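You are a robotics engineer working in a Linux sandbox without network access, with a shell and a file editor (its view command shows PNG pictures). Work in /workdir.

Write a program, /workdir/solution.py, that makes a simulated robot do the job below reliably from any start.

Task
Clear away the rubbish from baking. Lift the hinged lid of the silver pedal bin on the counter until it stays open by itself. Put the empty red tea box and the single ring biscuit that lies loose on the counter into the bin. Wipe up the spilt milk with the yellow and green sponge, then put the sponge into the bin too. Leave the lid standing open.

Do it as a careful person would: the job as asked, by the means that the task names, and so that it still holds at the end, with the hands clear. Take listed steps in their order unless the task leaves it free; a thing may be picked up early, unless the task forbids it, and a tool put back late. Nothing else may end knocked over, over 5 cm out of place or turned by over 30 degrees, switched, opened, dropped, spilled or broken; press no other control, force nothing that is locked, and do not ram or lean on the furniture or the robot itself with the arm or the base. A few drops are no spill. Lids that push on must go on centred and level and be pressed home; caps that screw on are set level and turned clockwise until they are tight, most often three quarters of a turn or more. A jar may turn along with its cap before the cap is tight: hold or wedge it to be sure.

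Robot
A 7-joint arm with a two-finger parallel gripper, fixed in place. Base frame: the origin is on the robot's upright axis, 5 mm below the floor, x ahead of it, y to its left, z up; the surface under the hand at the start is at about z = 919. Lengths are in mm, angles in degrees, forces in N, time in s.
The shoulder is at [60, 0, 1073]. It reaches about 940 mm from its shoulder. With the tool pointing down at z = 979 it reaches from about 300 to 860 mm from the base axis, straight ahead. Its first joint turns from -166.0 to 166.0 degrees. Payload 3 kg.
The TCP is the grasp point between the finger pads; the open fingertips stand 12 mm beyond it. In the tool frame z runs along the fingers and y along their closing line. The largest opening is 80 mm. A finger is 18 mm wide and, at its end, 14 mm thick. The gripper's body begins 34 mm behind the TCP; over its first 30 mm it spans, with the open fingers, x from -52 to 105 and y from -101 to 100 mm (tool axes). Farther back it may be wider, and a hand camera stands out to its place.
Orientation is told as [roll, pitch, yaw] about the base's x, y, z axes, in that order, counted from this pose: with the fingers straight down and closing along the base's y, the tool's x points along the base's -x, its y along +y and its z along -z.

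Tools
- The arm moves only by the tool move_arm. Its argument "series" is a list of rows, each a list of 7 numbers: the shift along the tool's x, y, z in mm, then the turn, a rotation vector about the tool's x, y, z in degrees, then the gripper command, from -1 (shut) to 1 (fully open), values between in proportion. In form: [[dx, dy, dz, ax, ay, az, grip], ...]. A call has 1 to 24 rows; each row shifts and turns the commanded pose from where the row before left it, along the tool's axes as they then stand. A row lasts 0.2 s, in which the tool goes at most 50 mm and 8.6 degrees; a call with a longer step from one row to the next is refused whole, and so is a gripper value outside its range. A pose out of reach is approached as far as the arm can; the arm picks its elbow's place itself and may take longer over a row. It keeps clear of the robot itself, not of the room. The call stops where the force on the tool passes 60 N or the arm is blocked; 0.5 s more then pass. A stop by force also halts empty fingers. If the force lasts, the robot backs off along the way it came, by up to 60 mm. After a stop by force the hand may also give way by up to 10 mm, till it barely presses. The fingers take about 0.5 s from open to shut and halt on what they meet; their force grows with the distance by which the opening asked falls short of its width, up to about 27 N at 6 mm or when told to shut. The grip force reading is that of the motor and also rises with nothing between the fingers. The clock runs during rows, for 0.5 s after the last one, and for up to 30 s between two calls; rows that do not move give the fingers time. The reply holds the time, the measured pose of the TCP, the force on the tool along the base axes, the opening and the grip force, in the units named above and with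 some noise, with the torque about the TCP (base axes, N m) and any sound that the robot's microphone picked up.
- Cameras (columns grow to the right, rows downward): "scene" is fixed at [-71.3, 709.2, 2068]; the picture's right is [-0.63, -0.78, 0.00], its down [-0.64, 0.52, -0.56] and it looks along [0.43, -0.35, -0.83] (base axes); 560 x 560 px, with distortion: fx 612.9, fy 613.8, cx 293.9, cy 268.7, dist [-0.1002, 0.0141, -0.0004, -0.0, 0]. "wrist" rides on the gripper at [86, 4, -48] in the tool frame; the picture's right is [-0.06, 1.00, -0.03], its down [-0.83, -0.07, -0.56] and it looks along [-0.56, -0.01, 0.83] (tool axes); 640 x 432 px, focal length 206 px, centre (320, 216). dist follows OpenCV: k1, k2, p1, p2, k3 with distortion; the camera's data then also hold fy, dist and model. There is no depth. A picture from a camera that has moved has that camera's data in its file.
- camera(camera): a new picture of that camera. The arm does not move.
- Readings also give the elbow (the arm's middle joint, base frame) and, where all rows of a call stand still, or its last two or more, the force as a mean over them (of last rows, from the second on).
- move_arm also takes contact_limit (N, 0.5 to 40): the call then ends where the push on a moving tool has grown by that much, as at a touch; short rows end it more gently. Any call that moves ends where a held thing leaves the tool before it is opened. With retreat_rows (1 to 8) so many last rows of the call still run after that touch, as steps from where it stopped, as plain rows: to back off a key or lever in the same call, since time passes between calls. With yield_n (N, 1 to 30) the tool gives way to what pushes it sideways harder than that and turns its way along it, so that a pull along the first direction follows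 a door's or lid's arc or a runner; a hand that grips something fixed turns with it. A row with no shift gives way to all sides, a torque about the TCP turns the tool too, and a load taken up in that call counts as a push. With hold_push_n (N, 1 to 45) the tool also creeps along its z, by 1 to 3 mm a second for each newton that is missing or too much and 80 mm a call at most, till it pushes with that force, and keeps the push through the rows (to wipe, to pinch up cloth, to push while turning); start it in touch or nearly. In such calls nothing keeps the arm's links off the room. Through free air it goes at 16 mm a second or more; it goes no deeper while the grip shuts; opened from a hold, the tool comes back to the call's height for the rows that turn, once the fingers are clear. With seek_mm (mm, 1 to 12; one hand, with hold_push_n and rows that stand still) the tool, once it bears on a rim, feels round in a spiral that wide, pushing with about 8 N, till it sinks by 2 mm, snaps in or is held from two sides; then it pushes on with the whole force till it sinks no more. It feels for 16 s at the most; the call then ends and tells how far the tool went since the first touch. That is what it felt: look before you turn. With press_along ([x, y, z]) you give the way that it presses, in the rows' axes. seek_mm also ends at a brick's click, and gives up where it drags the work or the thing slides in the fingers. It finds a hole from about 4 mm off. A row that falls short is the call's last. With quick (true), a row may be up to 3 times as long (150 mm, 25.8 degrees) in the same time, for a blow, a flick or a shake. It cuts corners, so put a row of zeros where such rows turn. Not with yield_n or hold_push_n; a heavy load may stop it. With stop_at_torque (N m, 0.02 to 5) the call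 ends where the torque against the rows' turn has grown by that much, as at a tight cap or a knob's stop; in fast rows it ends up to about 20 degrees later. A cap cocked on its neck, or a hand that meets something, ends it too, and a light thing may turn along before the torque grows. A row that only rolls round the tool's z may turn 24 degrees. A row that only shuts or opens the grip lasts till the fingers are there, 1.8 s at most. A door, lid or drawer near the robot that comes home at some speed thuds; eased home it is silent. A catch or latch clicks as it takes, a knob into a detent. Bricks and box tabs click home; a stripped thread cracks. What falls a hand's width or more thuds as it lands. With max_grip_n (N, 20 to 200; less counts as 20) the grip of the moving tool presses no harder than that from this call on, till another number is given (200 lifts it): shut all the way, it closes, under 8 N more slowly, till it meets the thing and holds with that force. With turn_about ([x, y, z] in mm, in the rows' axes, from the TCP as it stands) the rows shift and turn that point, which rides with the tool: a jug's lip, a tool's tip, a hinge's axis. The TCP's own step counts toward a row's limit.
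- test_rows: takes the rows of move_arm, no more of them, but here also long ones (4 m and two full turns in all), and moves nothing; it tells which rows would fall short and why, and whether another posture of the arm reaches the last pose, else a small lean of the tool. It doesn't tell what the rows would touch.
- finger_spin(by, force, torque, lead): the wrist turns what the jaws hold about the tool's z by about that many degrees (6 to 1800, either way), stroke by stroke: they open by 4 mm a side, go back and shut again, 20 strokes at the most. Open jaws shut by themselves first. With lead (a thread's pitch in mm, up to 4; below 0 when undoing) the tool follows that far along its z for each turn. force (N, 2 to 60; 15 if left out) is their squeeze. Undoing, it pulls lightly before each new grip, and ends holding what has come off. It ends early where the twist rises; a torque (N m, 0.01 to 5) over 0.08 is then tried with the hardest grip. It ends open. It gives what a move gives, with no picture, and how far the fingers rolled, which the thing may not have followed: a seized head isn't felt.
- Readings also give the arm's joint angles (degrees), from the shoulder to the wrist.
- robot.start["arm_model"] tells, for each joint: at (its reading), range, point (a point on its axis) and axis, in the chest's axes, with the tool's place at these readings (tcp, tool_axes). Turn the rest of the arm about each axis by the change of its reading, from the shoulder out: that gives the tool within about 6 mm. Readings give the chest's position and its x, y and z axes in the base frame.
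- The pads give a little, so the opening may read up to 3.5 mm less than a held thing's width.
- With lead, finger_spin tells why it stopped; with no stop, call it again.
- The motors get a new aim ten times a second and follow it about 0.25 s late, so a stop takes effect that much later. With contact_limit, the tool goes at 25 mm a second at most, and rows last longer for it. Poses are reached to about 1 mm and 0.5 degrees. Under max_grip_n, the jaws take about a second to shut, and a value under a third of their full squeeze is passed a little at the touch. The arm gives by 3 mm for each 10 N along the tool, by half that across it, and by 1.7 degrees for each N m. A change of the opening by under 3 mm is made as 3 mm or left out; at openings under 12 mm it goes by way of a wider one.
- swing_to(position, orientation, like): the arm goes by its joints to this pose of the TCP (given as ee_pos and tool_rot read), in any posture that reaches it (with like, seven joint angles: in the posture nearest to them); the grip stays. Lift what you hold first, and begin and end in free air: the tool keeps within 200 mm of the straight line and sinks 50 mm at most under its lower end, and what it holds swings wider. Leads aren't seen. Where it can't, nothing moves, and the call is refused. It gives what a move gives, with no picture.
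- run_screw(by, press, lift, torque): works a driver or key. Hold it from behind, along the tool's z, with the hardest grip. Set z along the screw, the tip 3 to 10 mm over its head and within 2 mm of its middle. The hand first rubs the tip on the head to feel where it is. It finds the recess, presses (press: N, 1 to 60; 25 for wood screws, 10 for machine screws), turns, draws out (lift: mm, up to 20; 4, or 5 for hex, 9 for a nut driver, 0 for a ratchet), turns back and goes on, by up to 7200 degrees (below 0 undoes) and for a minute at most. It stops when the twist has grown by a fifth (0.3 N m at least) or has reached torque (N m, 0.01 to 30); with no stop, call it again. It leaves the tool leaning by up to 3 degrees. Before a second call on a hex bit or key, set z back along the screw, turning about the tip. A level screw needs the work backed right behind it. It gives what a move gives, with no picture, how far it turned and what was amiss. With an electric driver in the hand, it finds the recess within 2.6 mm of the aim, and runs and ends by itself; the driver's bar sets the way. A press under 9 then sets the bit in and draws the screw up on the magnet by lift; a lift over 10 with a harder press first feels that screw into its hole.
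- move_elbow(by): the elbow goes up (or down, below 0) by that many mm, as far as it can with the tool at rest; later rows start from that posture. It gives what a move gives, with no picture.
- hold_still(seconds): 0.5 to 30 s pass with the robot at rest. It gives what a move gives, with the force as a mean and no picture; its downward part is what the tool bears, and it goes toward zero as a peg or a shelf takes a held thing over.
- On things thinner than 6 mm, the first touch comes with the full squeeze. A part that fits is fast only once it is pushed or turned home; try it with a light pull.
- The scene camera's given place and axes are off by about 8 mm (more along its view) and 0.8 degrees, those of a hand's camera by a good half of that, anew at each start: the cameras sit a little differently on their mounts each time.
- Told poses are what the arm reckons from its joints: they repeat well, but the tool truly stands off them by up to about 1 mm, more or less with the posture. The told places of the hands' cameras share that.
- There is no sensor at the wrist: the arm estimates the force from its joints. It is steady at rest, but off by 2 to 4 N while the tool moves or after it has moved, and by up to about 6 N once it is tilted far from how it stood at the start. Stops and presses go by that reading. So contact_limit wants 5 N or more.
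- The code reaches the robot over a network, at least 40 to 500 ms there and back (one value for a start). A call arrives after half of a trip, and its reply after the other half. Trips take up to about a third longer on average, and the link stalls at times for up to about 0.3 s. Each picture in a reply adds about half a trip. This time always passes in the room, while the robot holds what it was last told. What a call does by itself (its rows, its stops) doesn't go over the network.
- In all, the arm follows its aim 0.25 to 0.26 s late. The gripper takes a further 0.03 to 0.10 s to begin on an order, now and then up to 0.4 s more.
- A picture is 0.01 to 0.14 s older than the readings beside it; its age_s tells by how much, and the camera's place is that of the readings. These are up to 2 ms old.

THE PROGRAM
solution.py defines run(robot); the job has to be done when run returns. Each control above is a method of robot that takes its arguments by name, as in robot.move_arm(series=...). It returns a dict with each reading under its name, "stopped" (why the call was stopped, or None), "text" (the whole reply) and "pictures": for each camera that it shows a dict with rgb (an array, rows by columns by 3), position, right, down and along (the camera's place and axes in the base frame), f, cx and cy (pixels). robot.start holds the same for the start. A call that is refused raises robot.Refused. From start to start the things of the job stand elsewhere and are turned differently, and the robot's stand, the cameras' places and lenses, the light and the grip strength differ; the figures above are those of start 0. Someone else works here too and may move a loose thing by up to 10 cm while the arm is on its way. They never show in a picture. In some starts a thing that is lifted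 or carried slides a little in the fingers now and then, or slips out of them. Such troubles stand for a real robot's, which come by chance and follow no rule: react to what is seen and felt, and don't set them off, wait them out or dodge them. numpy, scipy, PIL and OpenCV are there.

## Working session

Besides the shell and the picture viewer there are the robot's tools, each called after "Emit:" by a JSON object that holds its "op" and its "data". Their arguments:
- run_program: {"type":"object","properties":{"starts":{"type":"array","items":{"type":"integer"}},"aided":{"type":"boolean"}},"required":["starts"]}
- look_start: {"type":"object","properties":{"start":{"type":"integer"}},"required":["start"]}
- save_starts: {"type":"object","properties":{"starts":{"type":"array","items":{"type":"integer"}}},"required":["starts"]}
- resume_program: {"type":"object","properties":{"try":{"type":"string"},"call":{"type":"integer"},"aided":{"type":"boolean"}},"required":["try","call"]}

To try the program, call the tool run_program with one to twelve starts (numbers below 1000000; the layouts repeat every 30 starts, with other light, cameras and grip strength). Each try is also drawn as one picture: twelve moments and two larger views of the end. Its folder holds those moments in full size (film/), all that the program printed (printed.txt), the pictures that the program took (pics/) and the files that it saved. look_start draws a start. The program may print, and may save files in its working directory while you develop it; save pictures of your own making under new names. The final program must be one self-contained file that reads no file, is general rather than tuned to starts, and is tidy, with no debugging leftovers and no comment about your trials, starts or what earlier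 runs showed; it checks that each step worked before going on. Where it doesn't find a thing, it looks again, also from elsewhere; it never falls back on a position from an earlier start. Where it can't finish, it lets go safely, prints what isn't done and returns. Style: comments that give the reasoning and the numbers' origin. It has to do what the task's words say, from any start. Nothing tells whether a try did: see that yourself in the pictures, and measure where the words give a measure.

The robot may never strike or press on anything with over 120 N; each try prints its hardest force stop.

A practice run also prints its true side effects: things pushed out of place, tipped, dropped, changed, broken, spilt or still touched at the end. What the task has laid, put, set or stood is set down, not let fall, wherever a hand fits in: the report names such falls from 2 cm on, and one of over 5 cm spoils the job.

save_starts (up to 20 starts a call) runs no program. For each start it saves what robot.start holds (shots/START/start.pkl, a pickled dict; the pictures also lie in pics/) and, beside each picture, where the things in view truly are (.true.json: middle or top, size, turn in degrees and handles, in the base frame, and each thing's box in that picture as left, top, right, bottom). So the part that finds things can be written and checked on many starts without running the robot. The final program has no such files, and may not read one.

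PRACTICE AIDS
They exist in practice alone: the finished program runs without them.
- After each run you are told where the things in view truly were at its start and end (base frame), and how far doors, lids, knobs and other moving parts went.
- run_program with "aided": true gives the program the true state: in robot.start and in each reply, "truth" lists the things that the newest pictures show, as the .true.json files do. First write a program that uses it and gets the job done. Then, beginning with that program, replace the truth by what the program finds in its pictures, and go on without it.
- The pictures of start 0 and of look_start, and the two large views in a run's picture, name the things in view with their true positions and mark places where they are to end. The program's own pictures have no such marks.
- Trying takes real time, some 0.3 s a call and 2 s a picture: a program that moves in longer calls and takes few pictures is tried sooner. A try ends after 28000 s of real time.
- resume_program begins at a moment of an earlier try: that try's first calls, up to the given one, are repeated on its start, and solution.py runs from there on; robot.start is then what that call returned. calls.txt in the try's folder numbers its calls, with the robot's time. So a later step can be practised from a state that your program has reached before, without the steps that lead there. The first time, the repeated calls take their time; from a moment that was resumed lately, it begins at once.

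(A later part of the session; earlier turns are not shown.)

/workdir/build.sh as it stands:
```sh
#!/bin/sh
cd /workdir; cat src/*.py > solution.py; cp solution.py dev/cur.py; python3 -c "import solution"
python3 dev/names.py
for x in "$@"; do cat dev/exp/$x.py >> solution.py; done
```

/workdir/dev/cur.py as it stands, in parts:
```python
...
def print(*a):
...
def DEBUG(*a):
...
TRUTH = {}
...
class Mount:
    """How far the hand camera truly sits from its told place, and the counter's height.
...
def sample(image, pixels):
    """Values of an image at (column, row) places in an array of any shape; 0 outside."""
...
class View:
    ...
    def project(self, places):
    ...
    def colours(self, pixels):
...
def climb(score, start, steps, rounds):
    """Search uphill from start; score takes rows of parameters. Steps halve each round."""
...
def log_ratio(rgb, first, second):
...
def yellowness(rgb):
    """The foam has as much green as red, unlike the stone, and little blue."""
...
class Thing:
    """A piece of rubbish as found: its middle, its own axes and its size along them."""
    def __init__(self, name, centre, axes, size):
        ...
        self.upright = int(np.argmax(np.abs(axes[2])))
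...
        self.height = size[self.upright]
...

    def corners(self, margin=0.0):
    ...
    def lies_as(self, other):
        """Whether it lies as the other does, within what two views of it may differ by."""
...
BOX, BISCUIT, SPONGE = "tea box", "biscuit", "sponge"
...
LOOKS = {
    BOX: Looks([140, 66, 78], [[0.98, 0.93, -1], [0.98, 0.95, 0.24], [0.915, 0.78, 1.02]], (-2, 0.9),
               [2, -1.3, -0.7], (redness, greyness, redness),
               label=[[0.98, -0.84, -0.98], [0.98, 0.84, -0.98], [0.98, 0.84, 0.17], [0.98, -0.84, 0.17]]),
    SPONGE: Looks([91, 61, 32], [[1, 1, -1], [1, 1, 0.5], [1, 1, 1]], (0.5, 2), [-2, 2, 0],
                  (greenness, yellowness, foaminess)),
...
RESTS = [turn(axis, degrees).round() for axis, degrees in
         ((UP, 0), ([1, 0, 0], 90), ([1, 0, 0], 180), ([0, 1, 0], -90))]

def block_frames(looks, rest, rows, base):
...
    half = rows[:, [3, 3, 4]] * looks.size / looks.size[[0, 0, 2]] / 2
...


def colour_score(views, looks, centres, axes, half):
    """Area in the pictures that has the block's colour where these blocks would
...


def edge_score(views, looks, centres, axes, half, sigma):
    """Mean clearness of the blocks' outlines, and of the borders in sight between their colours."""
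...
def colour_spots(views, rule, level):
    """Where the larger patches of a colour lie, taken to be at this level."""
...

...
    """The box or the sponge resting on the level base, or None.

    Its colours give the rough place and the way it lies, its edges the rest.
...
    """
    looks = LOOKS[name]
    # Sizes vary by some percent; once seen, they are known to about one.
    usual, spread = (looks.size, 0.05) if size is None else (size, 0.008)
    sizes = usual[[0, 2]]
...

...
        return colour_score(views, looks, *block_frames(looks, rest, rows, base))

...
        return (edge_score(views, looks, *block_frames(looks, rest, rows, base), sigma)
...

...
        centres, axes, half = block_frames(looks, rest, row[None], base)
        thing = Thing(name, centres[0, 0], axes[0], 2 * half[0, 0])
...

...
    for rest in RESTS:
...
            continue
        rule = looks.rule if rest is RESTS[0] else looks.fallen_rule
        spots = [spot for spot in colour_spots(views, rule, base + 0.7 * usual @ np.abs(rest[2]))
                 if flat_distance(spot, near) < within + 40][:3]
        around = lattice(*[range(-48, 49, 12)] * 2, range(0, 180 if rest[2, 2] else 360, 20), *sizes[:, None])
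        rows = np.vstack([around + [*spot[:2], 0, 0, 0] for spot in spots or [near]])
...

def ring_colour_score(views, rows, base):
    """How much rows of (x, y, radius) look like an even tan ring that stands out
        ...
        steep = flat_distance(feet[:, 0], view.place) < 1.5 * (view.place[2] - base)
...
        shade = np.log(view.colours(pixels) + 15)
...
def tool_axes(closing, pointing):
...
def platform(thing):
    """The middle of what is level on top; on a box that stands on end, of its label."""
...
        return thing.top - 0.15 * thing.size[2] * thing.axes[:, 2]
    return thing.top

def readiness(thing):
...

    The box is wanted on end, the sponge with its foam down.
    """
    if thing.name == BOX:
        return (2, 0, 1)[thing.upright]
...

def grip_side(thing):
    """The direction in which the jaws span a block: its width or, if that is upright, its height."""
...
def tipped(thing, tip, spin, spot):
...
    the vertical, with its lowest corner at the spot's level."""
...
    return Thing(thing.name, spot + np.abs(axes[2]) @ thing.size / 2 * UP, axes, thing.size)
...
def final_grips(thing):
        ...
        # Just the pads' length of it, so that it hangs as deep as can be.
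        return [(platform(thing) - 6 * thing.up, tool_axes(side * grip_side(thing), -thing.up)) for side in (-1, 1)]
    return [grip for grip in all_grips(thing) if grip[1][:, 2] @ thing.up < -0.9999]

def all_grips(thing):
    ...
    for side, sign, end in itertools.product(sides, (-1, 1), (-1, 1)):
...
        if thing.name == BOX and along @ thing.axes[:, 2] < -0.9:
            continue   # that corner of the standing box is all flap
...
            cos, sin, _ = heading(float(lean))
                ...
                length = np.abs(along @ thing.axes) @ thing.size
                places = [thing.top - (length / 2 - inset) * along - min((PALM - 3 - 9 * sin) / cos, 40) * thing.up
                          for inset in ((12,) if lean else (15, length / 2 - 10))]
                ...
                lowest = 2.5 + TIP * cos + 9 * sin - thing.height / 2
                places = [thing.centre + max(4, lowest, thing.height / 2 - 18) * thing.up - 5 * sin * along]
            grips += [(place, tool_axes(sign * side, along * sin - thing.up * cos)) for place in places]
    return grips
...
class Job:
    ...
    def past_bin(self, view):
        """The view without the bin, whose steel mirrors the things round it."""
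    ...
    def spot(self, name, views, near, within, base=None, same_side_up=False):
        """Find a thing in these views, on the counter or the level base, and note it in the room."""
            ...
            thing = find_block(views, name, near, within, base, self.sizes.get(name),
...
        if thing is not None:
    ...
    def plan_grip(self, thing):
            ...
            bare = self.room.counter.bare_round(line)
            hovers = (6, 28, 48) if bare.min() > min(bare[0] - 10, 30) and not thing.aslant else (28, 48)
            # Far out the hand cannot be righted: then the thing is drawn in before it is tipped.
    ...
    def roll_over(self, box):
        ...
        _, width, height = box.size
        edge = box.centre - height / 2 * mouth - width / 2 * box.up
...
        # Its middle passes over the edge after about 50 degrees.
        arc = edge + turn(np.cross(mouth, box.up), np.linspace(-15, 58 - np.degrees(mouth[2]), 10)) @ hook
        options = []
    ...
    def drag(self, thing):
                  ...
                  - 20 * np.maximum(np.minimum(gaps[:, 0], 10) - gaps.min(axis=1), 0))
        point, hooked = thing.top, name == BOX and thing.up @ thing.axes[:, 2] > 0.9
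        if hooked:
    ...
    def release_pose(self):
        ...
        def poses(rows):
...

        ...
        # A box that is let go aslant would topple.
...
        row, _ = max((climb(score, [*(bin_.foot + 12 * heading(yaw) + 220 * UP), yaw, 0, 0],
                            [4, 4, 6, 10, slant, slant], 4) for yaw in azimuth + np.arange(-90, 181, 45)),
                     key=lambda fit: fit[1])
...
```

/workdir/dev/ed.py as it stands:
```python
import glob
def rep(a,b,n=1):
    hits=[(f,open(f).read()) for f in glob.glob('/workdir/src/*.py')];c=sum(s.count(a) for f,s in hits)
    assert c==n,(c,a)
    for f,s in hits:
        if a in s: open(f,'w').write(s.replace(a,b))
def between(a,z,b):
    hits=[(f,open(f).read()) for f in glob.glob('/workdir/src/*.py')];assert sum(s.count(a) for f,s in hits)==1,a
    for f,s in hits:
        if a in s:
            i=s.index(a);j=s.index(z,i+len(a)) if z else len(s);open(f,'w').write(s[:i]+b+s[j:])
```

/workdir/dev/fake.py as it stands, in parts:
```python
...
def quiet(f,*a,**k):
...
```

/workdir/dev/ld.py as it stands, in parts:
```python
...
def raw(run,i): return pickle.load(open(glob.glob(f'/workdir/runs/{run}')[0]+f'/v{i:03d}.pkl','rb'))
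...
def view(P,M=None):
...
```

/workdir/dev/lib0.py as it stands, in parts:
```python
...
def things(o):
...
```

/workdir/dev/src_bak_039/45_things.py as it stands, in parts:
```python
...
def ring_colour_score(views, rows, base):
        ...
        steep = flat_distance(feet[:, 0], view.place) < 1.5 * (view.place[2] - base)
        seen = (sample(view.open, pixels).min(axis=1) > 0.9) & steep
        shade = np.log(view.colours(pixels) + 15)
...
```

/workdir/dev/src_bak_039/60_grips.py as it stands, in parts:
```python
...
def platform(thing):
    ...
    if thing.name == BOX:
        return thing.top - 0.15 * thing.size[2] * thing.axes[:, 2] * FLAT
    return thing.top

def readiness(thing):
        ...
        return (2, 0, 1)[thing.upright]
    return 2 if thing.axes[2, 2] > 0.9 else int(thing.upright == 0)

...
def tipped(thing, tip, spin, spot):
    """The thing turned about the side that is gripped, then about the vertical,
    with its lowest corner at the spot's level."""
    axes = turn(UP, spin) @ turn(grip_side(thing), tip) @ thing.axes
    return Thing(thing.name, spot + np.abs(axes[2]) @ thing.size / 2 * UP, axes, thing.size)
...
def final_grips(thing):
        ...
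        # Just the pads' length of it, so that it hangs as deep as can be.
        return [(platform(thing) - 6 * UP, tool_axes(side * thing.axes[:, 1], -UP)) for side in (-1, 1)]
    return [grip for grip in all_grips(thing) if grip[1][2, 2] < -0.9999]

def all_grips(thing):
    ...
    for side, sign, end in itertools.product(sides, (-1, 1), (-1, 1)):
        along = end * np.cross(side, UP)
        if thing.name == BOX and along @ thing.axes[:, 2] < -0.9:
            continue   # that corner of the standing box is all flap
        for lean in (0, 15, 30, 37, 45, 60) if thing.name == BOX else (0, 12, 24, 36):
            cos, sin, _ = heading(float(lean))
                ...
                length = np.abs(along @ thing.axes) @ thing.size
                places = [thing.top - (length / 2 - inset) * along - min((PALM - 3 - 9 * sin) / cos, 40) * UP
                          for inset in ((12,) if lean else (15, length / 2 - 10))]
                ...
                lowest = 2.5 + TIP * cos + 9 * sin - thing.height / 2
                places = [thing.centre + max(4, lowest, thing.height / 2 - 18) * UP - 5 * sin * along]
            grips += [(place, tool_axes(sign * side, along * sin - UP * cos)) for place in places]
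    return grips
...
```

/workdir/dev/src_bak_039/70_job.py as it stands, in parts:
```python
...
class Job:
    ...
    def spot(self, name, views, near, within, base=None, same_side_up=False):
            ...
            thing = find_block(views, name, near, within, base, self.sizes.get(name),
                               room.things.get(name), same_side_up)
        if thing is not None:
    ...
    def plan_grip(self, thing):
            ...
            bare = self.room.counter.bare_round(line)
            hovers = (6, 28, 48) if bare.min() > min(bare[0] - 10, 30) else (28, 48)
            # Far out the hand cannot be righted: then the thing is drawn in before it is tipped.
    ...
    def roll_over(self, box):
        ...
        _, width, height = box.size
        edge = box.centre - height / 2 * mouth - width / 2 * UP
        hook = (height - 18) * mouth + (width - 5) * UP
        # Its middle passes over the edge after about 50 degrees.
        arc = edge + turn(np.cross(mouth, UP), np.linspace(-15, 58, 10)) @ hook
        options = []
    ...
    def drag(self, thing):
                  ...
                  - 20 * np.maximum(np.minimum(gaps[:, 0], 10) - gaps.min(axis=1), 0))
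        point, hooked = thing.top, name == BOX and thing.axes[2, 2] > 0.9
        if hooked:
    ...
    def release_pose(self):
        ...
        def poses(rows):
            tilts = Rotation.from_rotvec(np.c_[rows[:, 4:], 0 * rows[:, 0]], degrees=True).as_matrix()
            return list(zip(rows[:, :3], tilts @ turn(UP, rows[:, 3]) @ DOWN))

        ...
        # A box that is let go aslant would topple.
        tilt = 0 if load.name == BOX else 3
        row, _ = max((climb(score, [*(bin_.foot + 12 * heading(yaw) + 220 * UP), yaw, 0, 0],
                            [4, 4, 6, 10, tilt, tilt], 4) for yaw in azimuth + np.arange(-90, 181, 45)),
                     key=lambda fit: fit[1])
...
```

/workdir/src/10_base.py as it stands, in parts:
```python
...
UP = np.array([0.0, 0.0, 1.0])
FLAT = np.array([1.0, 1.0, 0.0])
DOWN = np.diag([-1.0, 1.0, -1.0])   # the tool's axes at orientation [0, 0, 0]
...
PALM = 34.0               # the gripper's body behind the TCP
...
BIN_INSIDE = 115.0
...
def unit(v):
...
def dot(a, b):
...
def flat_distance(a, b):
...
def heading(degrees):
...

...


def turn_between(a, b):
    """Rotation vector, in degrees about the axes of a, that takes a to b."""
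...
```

View /workdir/view/m.png

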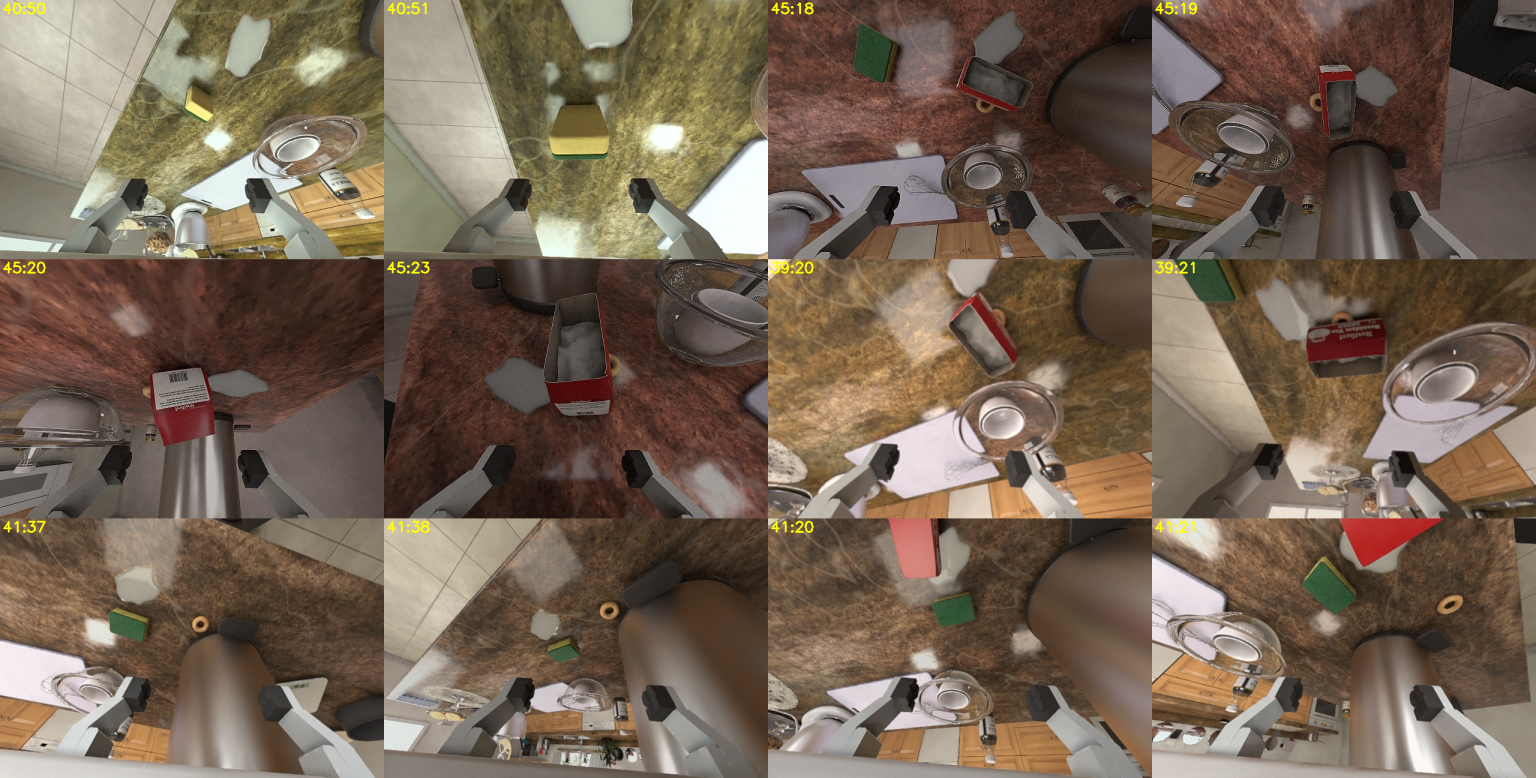

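```bash
cd /workdir; cp -r src dev/src_bak_039; cd dev; python3 - <<'EOF'
from ed import *
rep('''        self.height = size[self.upright]
        self.top = centre + UP * self.height / 2
''','''        self.up = axes[:, self.upright] * np.sign(axes[2, self.upright])
        self.aslant = self.up[2] < 0.9999
        self.height = size[self.upright]
        self.top = centre + self.up * self.height / 2
''')
between('''def block_frames(''','''def colour_score(''','''def block_frames(looks, rest, rows, base):
    """Middles, axes and half sizes for rows of (x, y, yaw, length, height) and, if
    given, the tilts about x and y. The lowest corner is on the level base."""
    axes = turn(UP, rows[:, 2]) @ rest
    if rows.shape[1] > 5:
        axes = tilt(rows[:, 5:]) @ axes
    half = rows[:, [3, 3, 4]] * looks.size / looks.size[[0, 0, 2]] / 2
    return np.c_[rows[:, :2], base + dot(half, np.abs(axes[:, 2]))][:, None], axes, half[:, None]


''')
rep('''def turn_between(a, b):''','''def tilt(degrees):
    """Rotations for rows of degrees about x and y."""
    return Rotation.from_rotvec(np.c_[degrees, np.zeros(len(degrees))], degrees=True).as_matrix()


def turn_between(a, b):''')
rep('''            tilts = Rotation.from_rotvec(np.c_[rows[:, 4:], 0 * rows[:, 0]], degrees=True).as_matrix()
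            return list(zip(rows[:, :3], tilts @ turn(UP, rows[:, 3]) @ DOWN))''','''            return list(zip(rows[:, :3], tilt(rows[:, 4:]) @ turn(UP, rows[:, 3]) @ DOWN))''')
rep('''        tilt = 0 if load.name == BOX else 3''','''        slant = 0 if load.name == BOX else 3''')
rep('''[4, 4, 6, 10, tilt, tilt]''','''[4, 4, 6, 10, slant, slant]''')
between('''def find_block(''','''def ring_colour_score(''','''def find_block(views, name, near, within, base, size=None, last=None, same_side_up=False, fallen=False):
    """The box or the sponge resting on the level base, or None.

    Its colours give the rough place and the way it lies, its edges the rest.
    Once it has fallen, it may lie aslant on something else.
    """
    looks = LOOKS[name]
    # Sizes vary by some percent; once seen, they are known to about one.
    usual, spread = (looks.size, 0.05) if size is None else (size, 0.008)
    sizes = usual[[0, 2]]
    steps = np.array([4, 4, 4, *sizes * spread / 2, 4, 4])

    def by_colour(rest, rows):
        return colour_score(views, looks, *block_frames(looks, rest, rows, base))

    def score(rest, rows, sigma):
        oddness = np.sum(((rows[:, 3:5] / sizes - 1) / spread) ** 2, axis=1)
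        return (edge_score(views, looks, *block_frames(looks, rest, rows, base), sigma)
                + 0.6 * by_colour(rest, rows) - 0.003 * oddness - (flat_distance(rows, near) > within))

    def fit(rest, row):
        row, _ = climb(lambda rows: score(rest, rows, 2.0), row, steps[:len(row)], 2)
        row, value = climb(lambda rows: score(rest, rows, 1.0), row, steps[:len(row)] / [4, 4, 4, 2, 2, 4, 4][:len(row)], 2)
        centres, axes, half = block_frames(looks, rest, row[None], base)
        thing = Thing(name, centres[0, 0], axes[0], 2 * half[0, 0])
        # Seen square on, one way to lie looks much like another: in doubt it is level and has not moved.
        value += 0.08 * thing.lies_as(last) - 0.06 * thing.aslant
        return value * (by_colour(rest, row[None])[0] > 0.05), thing, rest, row

    # From straight above, the open box shows no red: also start from where it was last.
    fits = [fit(last.axes, [*last.centre[:2], 0, *sizes])] if last else []
    for rest in RESTS:
        # Either block looks the same after half a turn about its height.
        if same_side_up and np.abs(last.axes[2, :2]) @ np.abs(rest[2, :2]) + last.axes[2, 2] * rest[2, 2] < 0.7:
            continue
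        rule = looks.rule if rest is RESTS[0] else looks.fallen_rule
        spots = [spot for spot in colour_spots(views, rule, base + 0.7 * usual @ np.abs(rest[2]))
                 if flat_distance(spot, near) < within + 40][:3]
        around = lattice(*[range(-48, 49, 12)] * 2, range(0, 180 if rest[2, 2] else 360, 20), *sizes[:, None])
        rows = np.vstack([around + [*spot[:2], 0, 0, 0] for spot in spots or [near]])
        rows = rows[np.argsort(-by_colour(rest, rows))[:150]]
        fits += [fit(rest, row) for row in rows[np.argsort(-score(rest, rows, 3.0))[:3]]]
    for _, _, rest, row in sorted(fits, key=lambda found: -found[0])[:3 * fallen]:
        rows = [*row, 0, 0] + lattice(*[range(-16, 17, 8)] * 2, (-8, 0, 8), [0], [0], *[range(-24, 25, 8)] * 2)
        fits += [fit(rest, row) for row in rows[np.argsort(-score(rest, rows, 2.0))[:2]]]
    value, thing, _, _ = max(fits, key=lambda found: found[0])
    DEBUG(name, value, np.array([max([0] + [f[0] for f in fits if f[1].upright == r and not f[1].aslant]) for r in (2, 1, 0)]), thing.up)
    # In as small a patch as the bin's dark floor, there is little to mistake for it.
    return thing if value > (0.35 if within > BIN_INSIDE else 0.2) else None


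''')
rep('''room.things.get(name), same_side_up)''','''room.things.get(name), same_side_up, fallen=name in self.lost)''')
rep('''        seen = (sample(view.open, pixels).min(axis=1) > 0.9) & steep''','''        seen = (sample(view.open, pixels[:, :12]).min(axis=1) > 0.9) & steep''')
# grips in the thing's own frame
rep('''        return thing.top - 0.15 * thing.size[2] * thing.axes[:, 2] * FLAT
''','''        return thing.top - 0.15 * thing.size[2] * thing.axes[:, 2]
''')
rep('''    if thing.name == BOX:
        return thing.top - 0.15''','''    if thing.name == BOX and thing.upright != 2:
        return thing.top - 0.15''')
rep('''2 if thing.axes[2, 2] > 0.9 else int''','''2 if thing.up @ thing.axes[:, 2] > 0.9 else int''')
rep('''    """The thing turned about the side that is gripped, then about the vertical,
    with its lowest corner at the spot's level."""
    axes = turn(UP, spin) @ turn(grip_side(thing), tip) @ thing.axes''','''    """The thing set level, turned about the side that is gripped and then about
    the vertical, with its lowest corner at the spot's level."""
    levelling = turn(np.cross(thing.up, UP), np.degrees(np.arccos(min(thing.up[2], 1))))
    axes = turn(UP, spin) @ levelling @ turn(grip_side(thing), tip) @ thing.axes''')
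rep('''[(platform(thing) - 6 * UP, tool_axes(side * thing.axes[:, 1], -UP)) for side in (-1, 1)]''','''[(platform(thing) - 6 * thing.up, tool_axes(side * grip_side(thing), -thing.up)) for side in (-1, 1)]''')
rep('''if grip[1][2, 2] < -0.9999]''','''if grip[1][:, 2] @ thing.up < -0.9999]''')
rep('''        along = end * np.cross(side, UP)''','''        along = end * np.cross(side, thing.up)''')
rep('''        for lean in (0, 15, 30, 37, 45, 60) if thing.name == BOX else (0, 12, 24, 36):''','''        for lean in (0, 15, 30, 37, 45, 60) if thing.name == BOX else range(0, 79 if thing.upright < 2 else 40, 13):''')
rep('''min((PALM - 3 - 9 * sin) / cos, 40) * UP''','''min((PALM - 3 - 9 * sin) / cos, 40) * thing.up''')
rep('''thing.height / 2 - 18) * UP - 5''','''thing.height / 2 - 18) * thing.up - 5''')
rep('''along * sin - UP * cos))''','''along * sin - thing.up * cos))''')
rep('''if bare.min() > min(bare[0] - 10, 30) else (28, 48)''','''if bare.min() > min(bare[0] - 10, 30) and not thing.aslant else (28, 48)''')
rep('''- width / 2 * UP
        hook = (height - 18) * mouth + (width - 5) * UP''','''- width / 2 * box.up
        hook = (height - 18) * mouth + (width - 5) * box.up''')
rep('''turn(np.cross(mouth, UP), np.linspace(-15, 58, 10))''','''turn(np.cross(mouth, box.up), np.linspace(-15, 58 - np.degrees(mouth[2]), 10))''')
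rep('''name == BOX and thing.axes[2, 2] > 0.9''','''name == BOX and thing.up @ thing.axes[:, 2] > 0.9''')
EOF
cd ..; ./build.sh; cd dev; cat > t29.py <<'EOF'
from fake import *
r=sys.argv[1];name={'s':SPONGE,'b':BOX,'r':BISCUIT}[sys.argv[2]];ids=list(map(int,sys.argv[3:]))
J,P=quiet(job_at,r,13);cur.TRUTH.update(raw(r,ids[0])['truth']);J.room.things.pop(name);J.lost[name]=0
V=[J.past_bin(view(raw(r,i),J.mount)) for i in ids]
c=np.array(cur.TRUTH[{BISCUIT:'ring biscuit'}.get(name,name)]['centre']);t0=time.time()
J.spot(name,V[:1],c+[60,60,0],300);b=J.spot(name,V[:2],c+[60,60,0],300)
for v in V[2:]:
    J.room.things[name]=b;print(b.lies_as(J.spot(name,[v],b.centre,150,same_side_up=True)))
print(round(time.time()-t0,1))
EOF
python3 t29.py 039_start45 b 18 19 20 23; python3 t29.py 039_start39 b 20 21;  python3 t29.py 037_start33 b 20 21; python3 t29.py 039_start41 r 37 38; python3 t29.py 039_start40 s 50 52 51
```

```text
  # tea box 0.74 [0.38, 0.31, 0.26] [-0.19, -0.12, 0.97]
  # ERR tea box [-2.8, -0.63, 3.21] [-0.8, -0.66, -0.8] 2 14
  # tea box 0.76 [0.37, 0.23, 0.19] [-0.2, -0.11, 0.97]
  # ERR tea box [-2.3, -1.63, 2.01] [0.09, -0.24, -0.72] 2 14
  # tea box 0.75 [0.3, 0.0, 0.0] [-0.23, -0.07, 0.97]
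  # ERR tea box [-0.8, -1.63, -0.89] [-1.25, -0.88, -1.18] 2 14
True
  # tea box 0.71 [0.35, 0.0, 0.0] [-0.2, -0.06, 0.98]
  # ERR tea box [-1.3, -2.13, -1.16] [-1.55, -1.02, -1.03] 2 14
True
8.4
  # tea box 0.72 [0.45, 0.0, 0.25] [0.19, -0.08, 0.98]
  # ERR tea box [3.12, -1.84, -2.53] [-2.34, -1.33, -1.53] 2 18
  # tea box 0.74 [0.45, 0.28, 0.15] [0.23, -0.09, 0.97]
  # ERR tea box [2.23, -1.09, -0.3] [-1.75, -1.05, -1.13] 2 18
5.6
  # tea box 0.21 [0.21, 0.0, 0.19] [0.0, 0.0, 1.0]
  # ERR tea box none; true [710.0, 259.0, 965.0]
  # tea box 0.49 [0.37, 0.0, 0.12] [-0.13, -0.19, 0.97]
  # ERR tea box [-0.35, -4.19, 0.15] [-1.97, -1.04, -1.37] 2 16
5.6
  # ring [377.5, 352.0, 23.25] [1.47, 0.25, 0.26, 0.4]
  # ERR biscuit [1.5, -1.0, 0.49] [-8.5, -8.5, -0.19] 2 0
  # ring [377.0, 352.0, 23.25] [1.46, 0.25, 0.22, 0.22]
  # ERR biscuit [1.0, -1.0, 0.49] [-8.5, -8.5, -0.19] 2 0
0.1
  # sponge 0.47 [0.31, 0.37, 0.25] [-0.45, -0.22, 0.86]
  # ERR sponge [25.69, 20.75, -7.47]  1 None
  # sponge 0.59 [0.31, 0.37, 0.24] [-0.43, -0.23, 0.87]
  # ERR sponge [25.21, 21.13, -7.57]  1 None
  # sponge 0.51 [0.0, 0.44, 0.0] [-0.69, -0.13, 0.71]
  # ERR sponge [48.71, 7.13, -13.29]  1 None
False
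4.9
```

```bash
cd /workdir/dev; cat > t31.py <<'EOF'
from fake import *
L=LOOKS[SPONGE]
for r,ids in (('039_start40',(50,51)),('039_start39',(49,52)),('039_start41',(80,83)),('039_start43',(47,50)),('036_start49',(31,)),('035_start22',(29,)),('035_start23',(29,)),('036_start28',(29,))):
  for i in ids:
    P=raw(r,i);m=Mount();m.shift,m.twist,m.counter,m.white=P['mount'];v=view(P,m)
    if SPONGE not in P['things']: continue
    t=thing(P['things'][SPONGE]);pl=t.centre+(L.spots*t.size/2)@t.axes.T
    vis=(dot(unit(v.place-pl)@t.axes,unit(L.areas))>0.25)&~L.coloured
    if not vis.any(): continue
    c=v.colours(v.project(pl[vis]));s=v.colours(v.project(t.centre*FLAT+m.counter*UP+100*heading(np.arange(0.,360,5))))
    f=lambda c:(np.percentile(log_ratio(c,0,1),[20,50,80]).round(2).tolist(),round(float(np.median(log_ratio(c,1,2))),2),np.percentile(c[:,1],[20,80]).round().tolist())
    print(r[-2:],i,'foam',*f(c),'stone',*f(s),'med',round(float(np.median(v.rgb[...,1]))),m.white.round(2))
EOF
python3 t31.py
```

```text
40 50 foam [0.09, 0.16, 0.23] 0.56 [86.0, 235.0] stone [0.04, 0.09, 0.13] 0.33 [108.0, 158.0] med 143 [1. 1. 1.]
40 51 foam [0.13, 0.18, 0.21] 0.59 [86.0, 192.0] stone [0.07, 0.11, 0.13] 0.4 [74.0, 137.0] med 135 [1. 1. 1.]
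39 49 foam [0.09, 0.1, 0.1] 0.58 [148.0, 165.0] stone [0.17, 0.22, 0.25] 0.4 [79.0, 109.0] med 101 [1.1 1.  0.9]
39 52 foam [0.01, 0.1, 0.1] 0.59 [116.0, 158.0] stone [-0.23, 0.18, 0.21] 0.34 [64.0, 104.0] med 97 [1.1 1.  0.9]
41 80 foam [0.19, 0.22, 0.26] 0.27 [52.0, 71.0] stone [0.09, 0.22, 0.26] 0.27 [61.0, 112.0] med 91 [1. 1. 1.]
43 47 foam [0.16, 0.19, 0.22] 0.32 [93.0, 134.0] stone [0.08, 0.17, 0.23] 0.36 [85.0, 182.0] med 121 [1. 1. 1.]
49 31 foam [-0.4, 0.04, 0.07] 0.38 [103.0, 173.0] stone [0.2, 0.28, 0.33] 0.15 [67.0, 104.0] med 92 [1. 1. 1.]
22 29 foam [0.0, 0.0, 0.0] 0.0 [0.0, 0.0] stone [0.0, 0.0, 0.0] 0.0 [0.0, 0.0] med 16 [1.  1.  1.1]
23 29 foam [0.0, 0.0, 0.0] 0.0 [0.0, 0.0] stone [0.0, 0.0, 0.0] 0.0 [0.0, 0.0] med 21 [1. 1. 1.]
28 29 foam [0.0, 0.0, 0.0] 0.0 [0.0, 0.0] stone [0.0, 0.0, 0.0] 0.0 [0.0, 0.0] med 25 [1. 1. 1.]
```

```bash
cd /workdir/dev; python3 - <<'EOF'
from ed import *
between('''def yellowness(rgb):''','''def foaminess''','''def yellowness(rgb):
    """The foam's green lies about 0.55 over its blue and 0.12 under its red (log)."""
    return np.clip(np.minimum(log_ratio(rgb, 1, 2) - 0.39, 0.2 - np.abs(log_ratio(rgb, 0, 1) - 0.12)) / 0.1, 0, 1)


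''')
EOF
cd ..; ./build.sh; cd dev; python3 t29.py 039_start40 s 50 52 51; python3 t29.py 037_start32 s 50 51; cat t14.py | head -30
```

```text
  # sponge 0.51 [0.4, 0.44, 0.37] [0.39, -0.08, 0.92]
  # ERR sponge [3.61, 16.54, -7.82]  1 None
  # sponge 0.59 [0.4, 0.44, 0.36] [0.37, -0.09, 0.92]
  # ERR sponge [3.61, 16.54, -7.69]  1 None
  # sponge 0.63 [0.0, 0.63, 0.0] [-0.01, -0.0, 1.0]
  # ERR sponge [30.61, 1.04, -19.43]  1 None
False
4.8
  # sponge 0.63 [0.57, 0.36, 0.3] [-0.41, -0.19, 0.89]
  # ERR sponge [-10.57, -7.39, 18.5]  2 None
  # sponge 0.61 [0.61, 0.37, 0.28] [-0.0, -0.0, 1.0]
  # ERR sponge [-2.57, -1.89, 0.43]  2 None
4.1
from ld import *
import io,contextlib
name=sys.argv[1];pat=sys.argv[2:]
name={'box':BOX,'sponge':SPONGE}[name];E=[]
for r in sorted(x.split('/')[-1] for p in pat for x in glob.glob('/workdir/runs/'+p)):
    log=open(f'/workdir/runs/{r}/log.txt').read().split('\n');M=mount_of(raw(r,12));i=0;done=set()
    for l in log:
        if l.startswith('  # view'): i=int(l.split()[2])
        if l.startswith('  # ERR '+name) and i>10 and i not in done:
            done.add(i);P=raw(r,i);t=P['truth'][name];b=bin_of(P);c=np.array(t['centre']);v=view(P,M);base=M.counter
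            if flat_distance(c,b.foot)<120:
                if name!=BOX: continue
                base+=24;V=[view(raw(r,i-1),M),v]
            else: V=[v.without(b.corners())]
            t0=time.time()
            with contextlib.redirect_stdout(io.StringIO()) as o: th=find_block(V,name,c+[20,20,0],200,base)
            if th is None: print(r,i,'NONE',o.getvalue().strip());continue
            e=np.r_[th.centre-c,th.size-t.get('size',[90,60,32]),(bearing(th.axes[:,0])-t.get('yaw',0)+90)%180-90 if t.get('tilt')==0 else 0];E.append(e)
            if np.abs(e[:3]).max()>3 or abs(e[6])>2: print(r,i,e,th.upright,t.get('tilt'),o.getvalue().strip().split(']',1)[1],round(time.time()-t0,2))
E=np.array(E);print(len(E),np.median(E,0),np.sqrt((np.clip(E,-10,10)**2).mean(0)))
```

```bash
cd /workdir/dev; python3 - <<'EOF'
from ed import *
rep('''fallen=name in self.lost)''','''fallen=name == BOX and name in self.lost)''')
rep('''    The box is wanted on end, the sponge with its foam down.
    """
    if thing.name == BOX:
        return (2, 0, 1)[thing.upright]
    return 2 if thing.up @ thing.axes[:, 2] > 0.9 else int(thing.upright == 0)''','''    The box is wanted on end, the others flat.
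    """
    return ((2, 0, 1) if thing.name == BOX else (1, 0, 2))[thing.upright]''')
EOF
cd ..; ./build.sh drop; cd dev; python3 t14.py sponge '035*' '036*' | cut -c1-150; python3 t14.py box '035*' '036*' | cut -c1-150 | tail -8
```

```text
28 [-0.4  0.1  1.   1.   1.   2.4  0. ] [1.3 0.9 1.1 1.6 1.3 2.5 0. ]
036_start44 14 [ 5.6 38.   0.9 -5.6 -2.9  2.3  2.5] 2 0  [0.0, 0.0, 1.0] 0.59
036_start44 22 [  7.2  20.5  -5.6 -11.8  -5.8  -6.    0. ] 0 90  [0.0, 0.0, 1.0] 1.43
036_start46 13 [ 13.2 -12.8  -7.5   8.2   3.8 -15.2  -0.5] 2 0  [0.0, 0.0, 1.0] 0.68
036_start46 14 NONE # tea box 0.28 [0.28, 0.0, 0.0] [0.0, 0.0, 1.0]
036_start49 14 NONE # tea box 0.3 [0.3, 0.0, 0.11] [0.0, 0.0, 1.0]
036_start55 14 [-3.7 -4.   2.3 -4.  -1.6  3.5 -1. ] 2 0  [0.0, 0.0, 1.0] 0.71
036_start55 15 [-1.7 -3.   1.4  1.2  0.9  1.6 -1.5] 2 0  [0.0, 0.0, 1.0] 0.68
67 [ 0.3 -0.2 -0.   0.2 -0.1  1.4  0. ] [3.7 4.1 2.9 3.8 1.9 3.4 1.4]
```

```bash
cd /workdir && cat build.sh && wc -l src/*.py && ls dev dev/exp && ls runs | tail -15
```

```text
#!/bin/sh
cd /workdir; cat src/*.py > solution.py; cp solution.py dev/cur.py; python3 -c "import solution"
python3 dev/names.py
for x in "$@"; do cat dev/exp/$x.py >> solution.py; done
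   104 src/10_base.py
    66 src/15_debug.py
   191 src/20_arm.py
   233 src/30_view.py
   150 src/40_bin.py
   401 src/45_things.py
   157 src/50_pilot.py
    88 src/60_grips.py
   675 src/70_job.py
     9 src/95_debug.py
  2074 total
dev:
cal.pkl
count.txt
cur.py
ed.py
exp
fake.py
ld.py
lib0.py
mont.py
names.py
p_drop.py
p_tower.py
p_tower2.py
show.py
src_bak_039
sum.py
t1.py
t10.py
t11.py
t12.py
t13.py
t14.py
t15.py
t16.py
t17.py
t18.py
t19.py
t2.py
t20.py
t21.py
t22.py
t23.py
t24.py
t25.py
t26.py
t27.py
t28.py
t29.py
t3.py
t30.py
t31.py
t4.py
t5.py
t6.py
t7.py
t8.py
t9.py
tab.py

dev/exp:
drag1.py
drop.py
dropbin.py
036_start55
037_start30
037_start31
037_start32
037_start33
038_start34
038_start35
038_start36
038_start38
039_start39
039_start40
039_start41
039_start42
039_start43
039_start45
```

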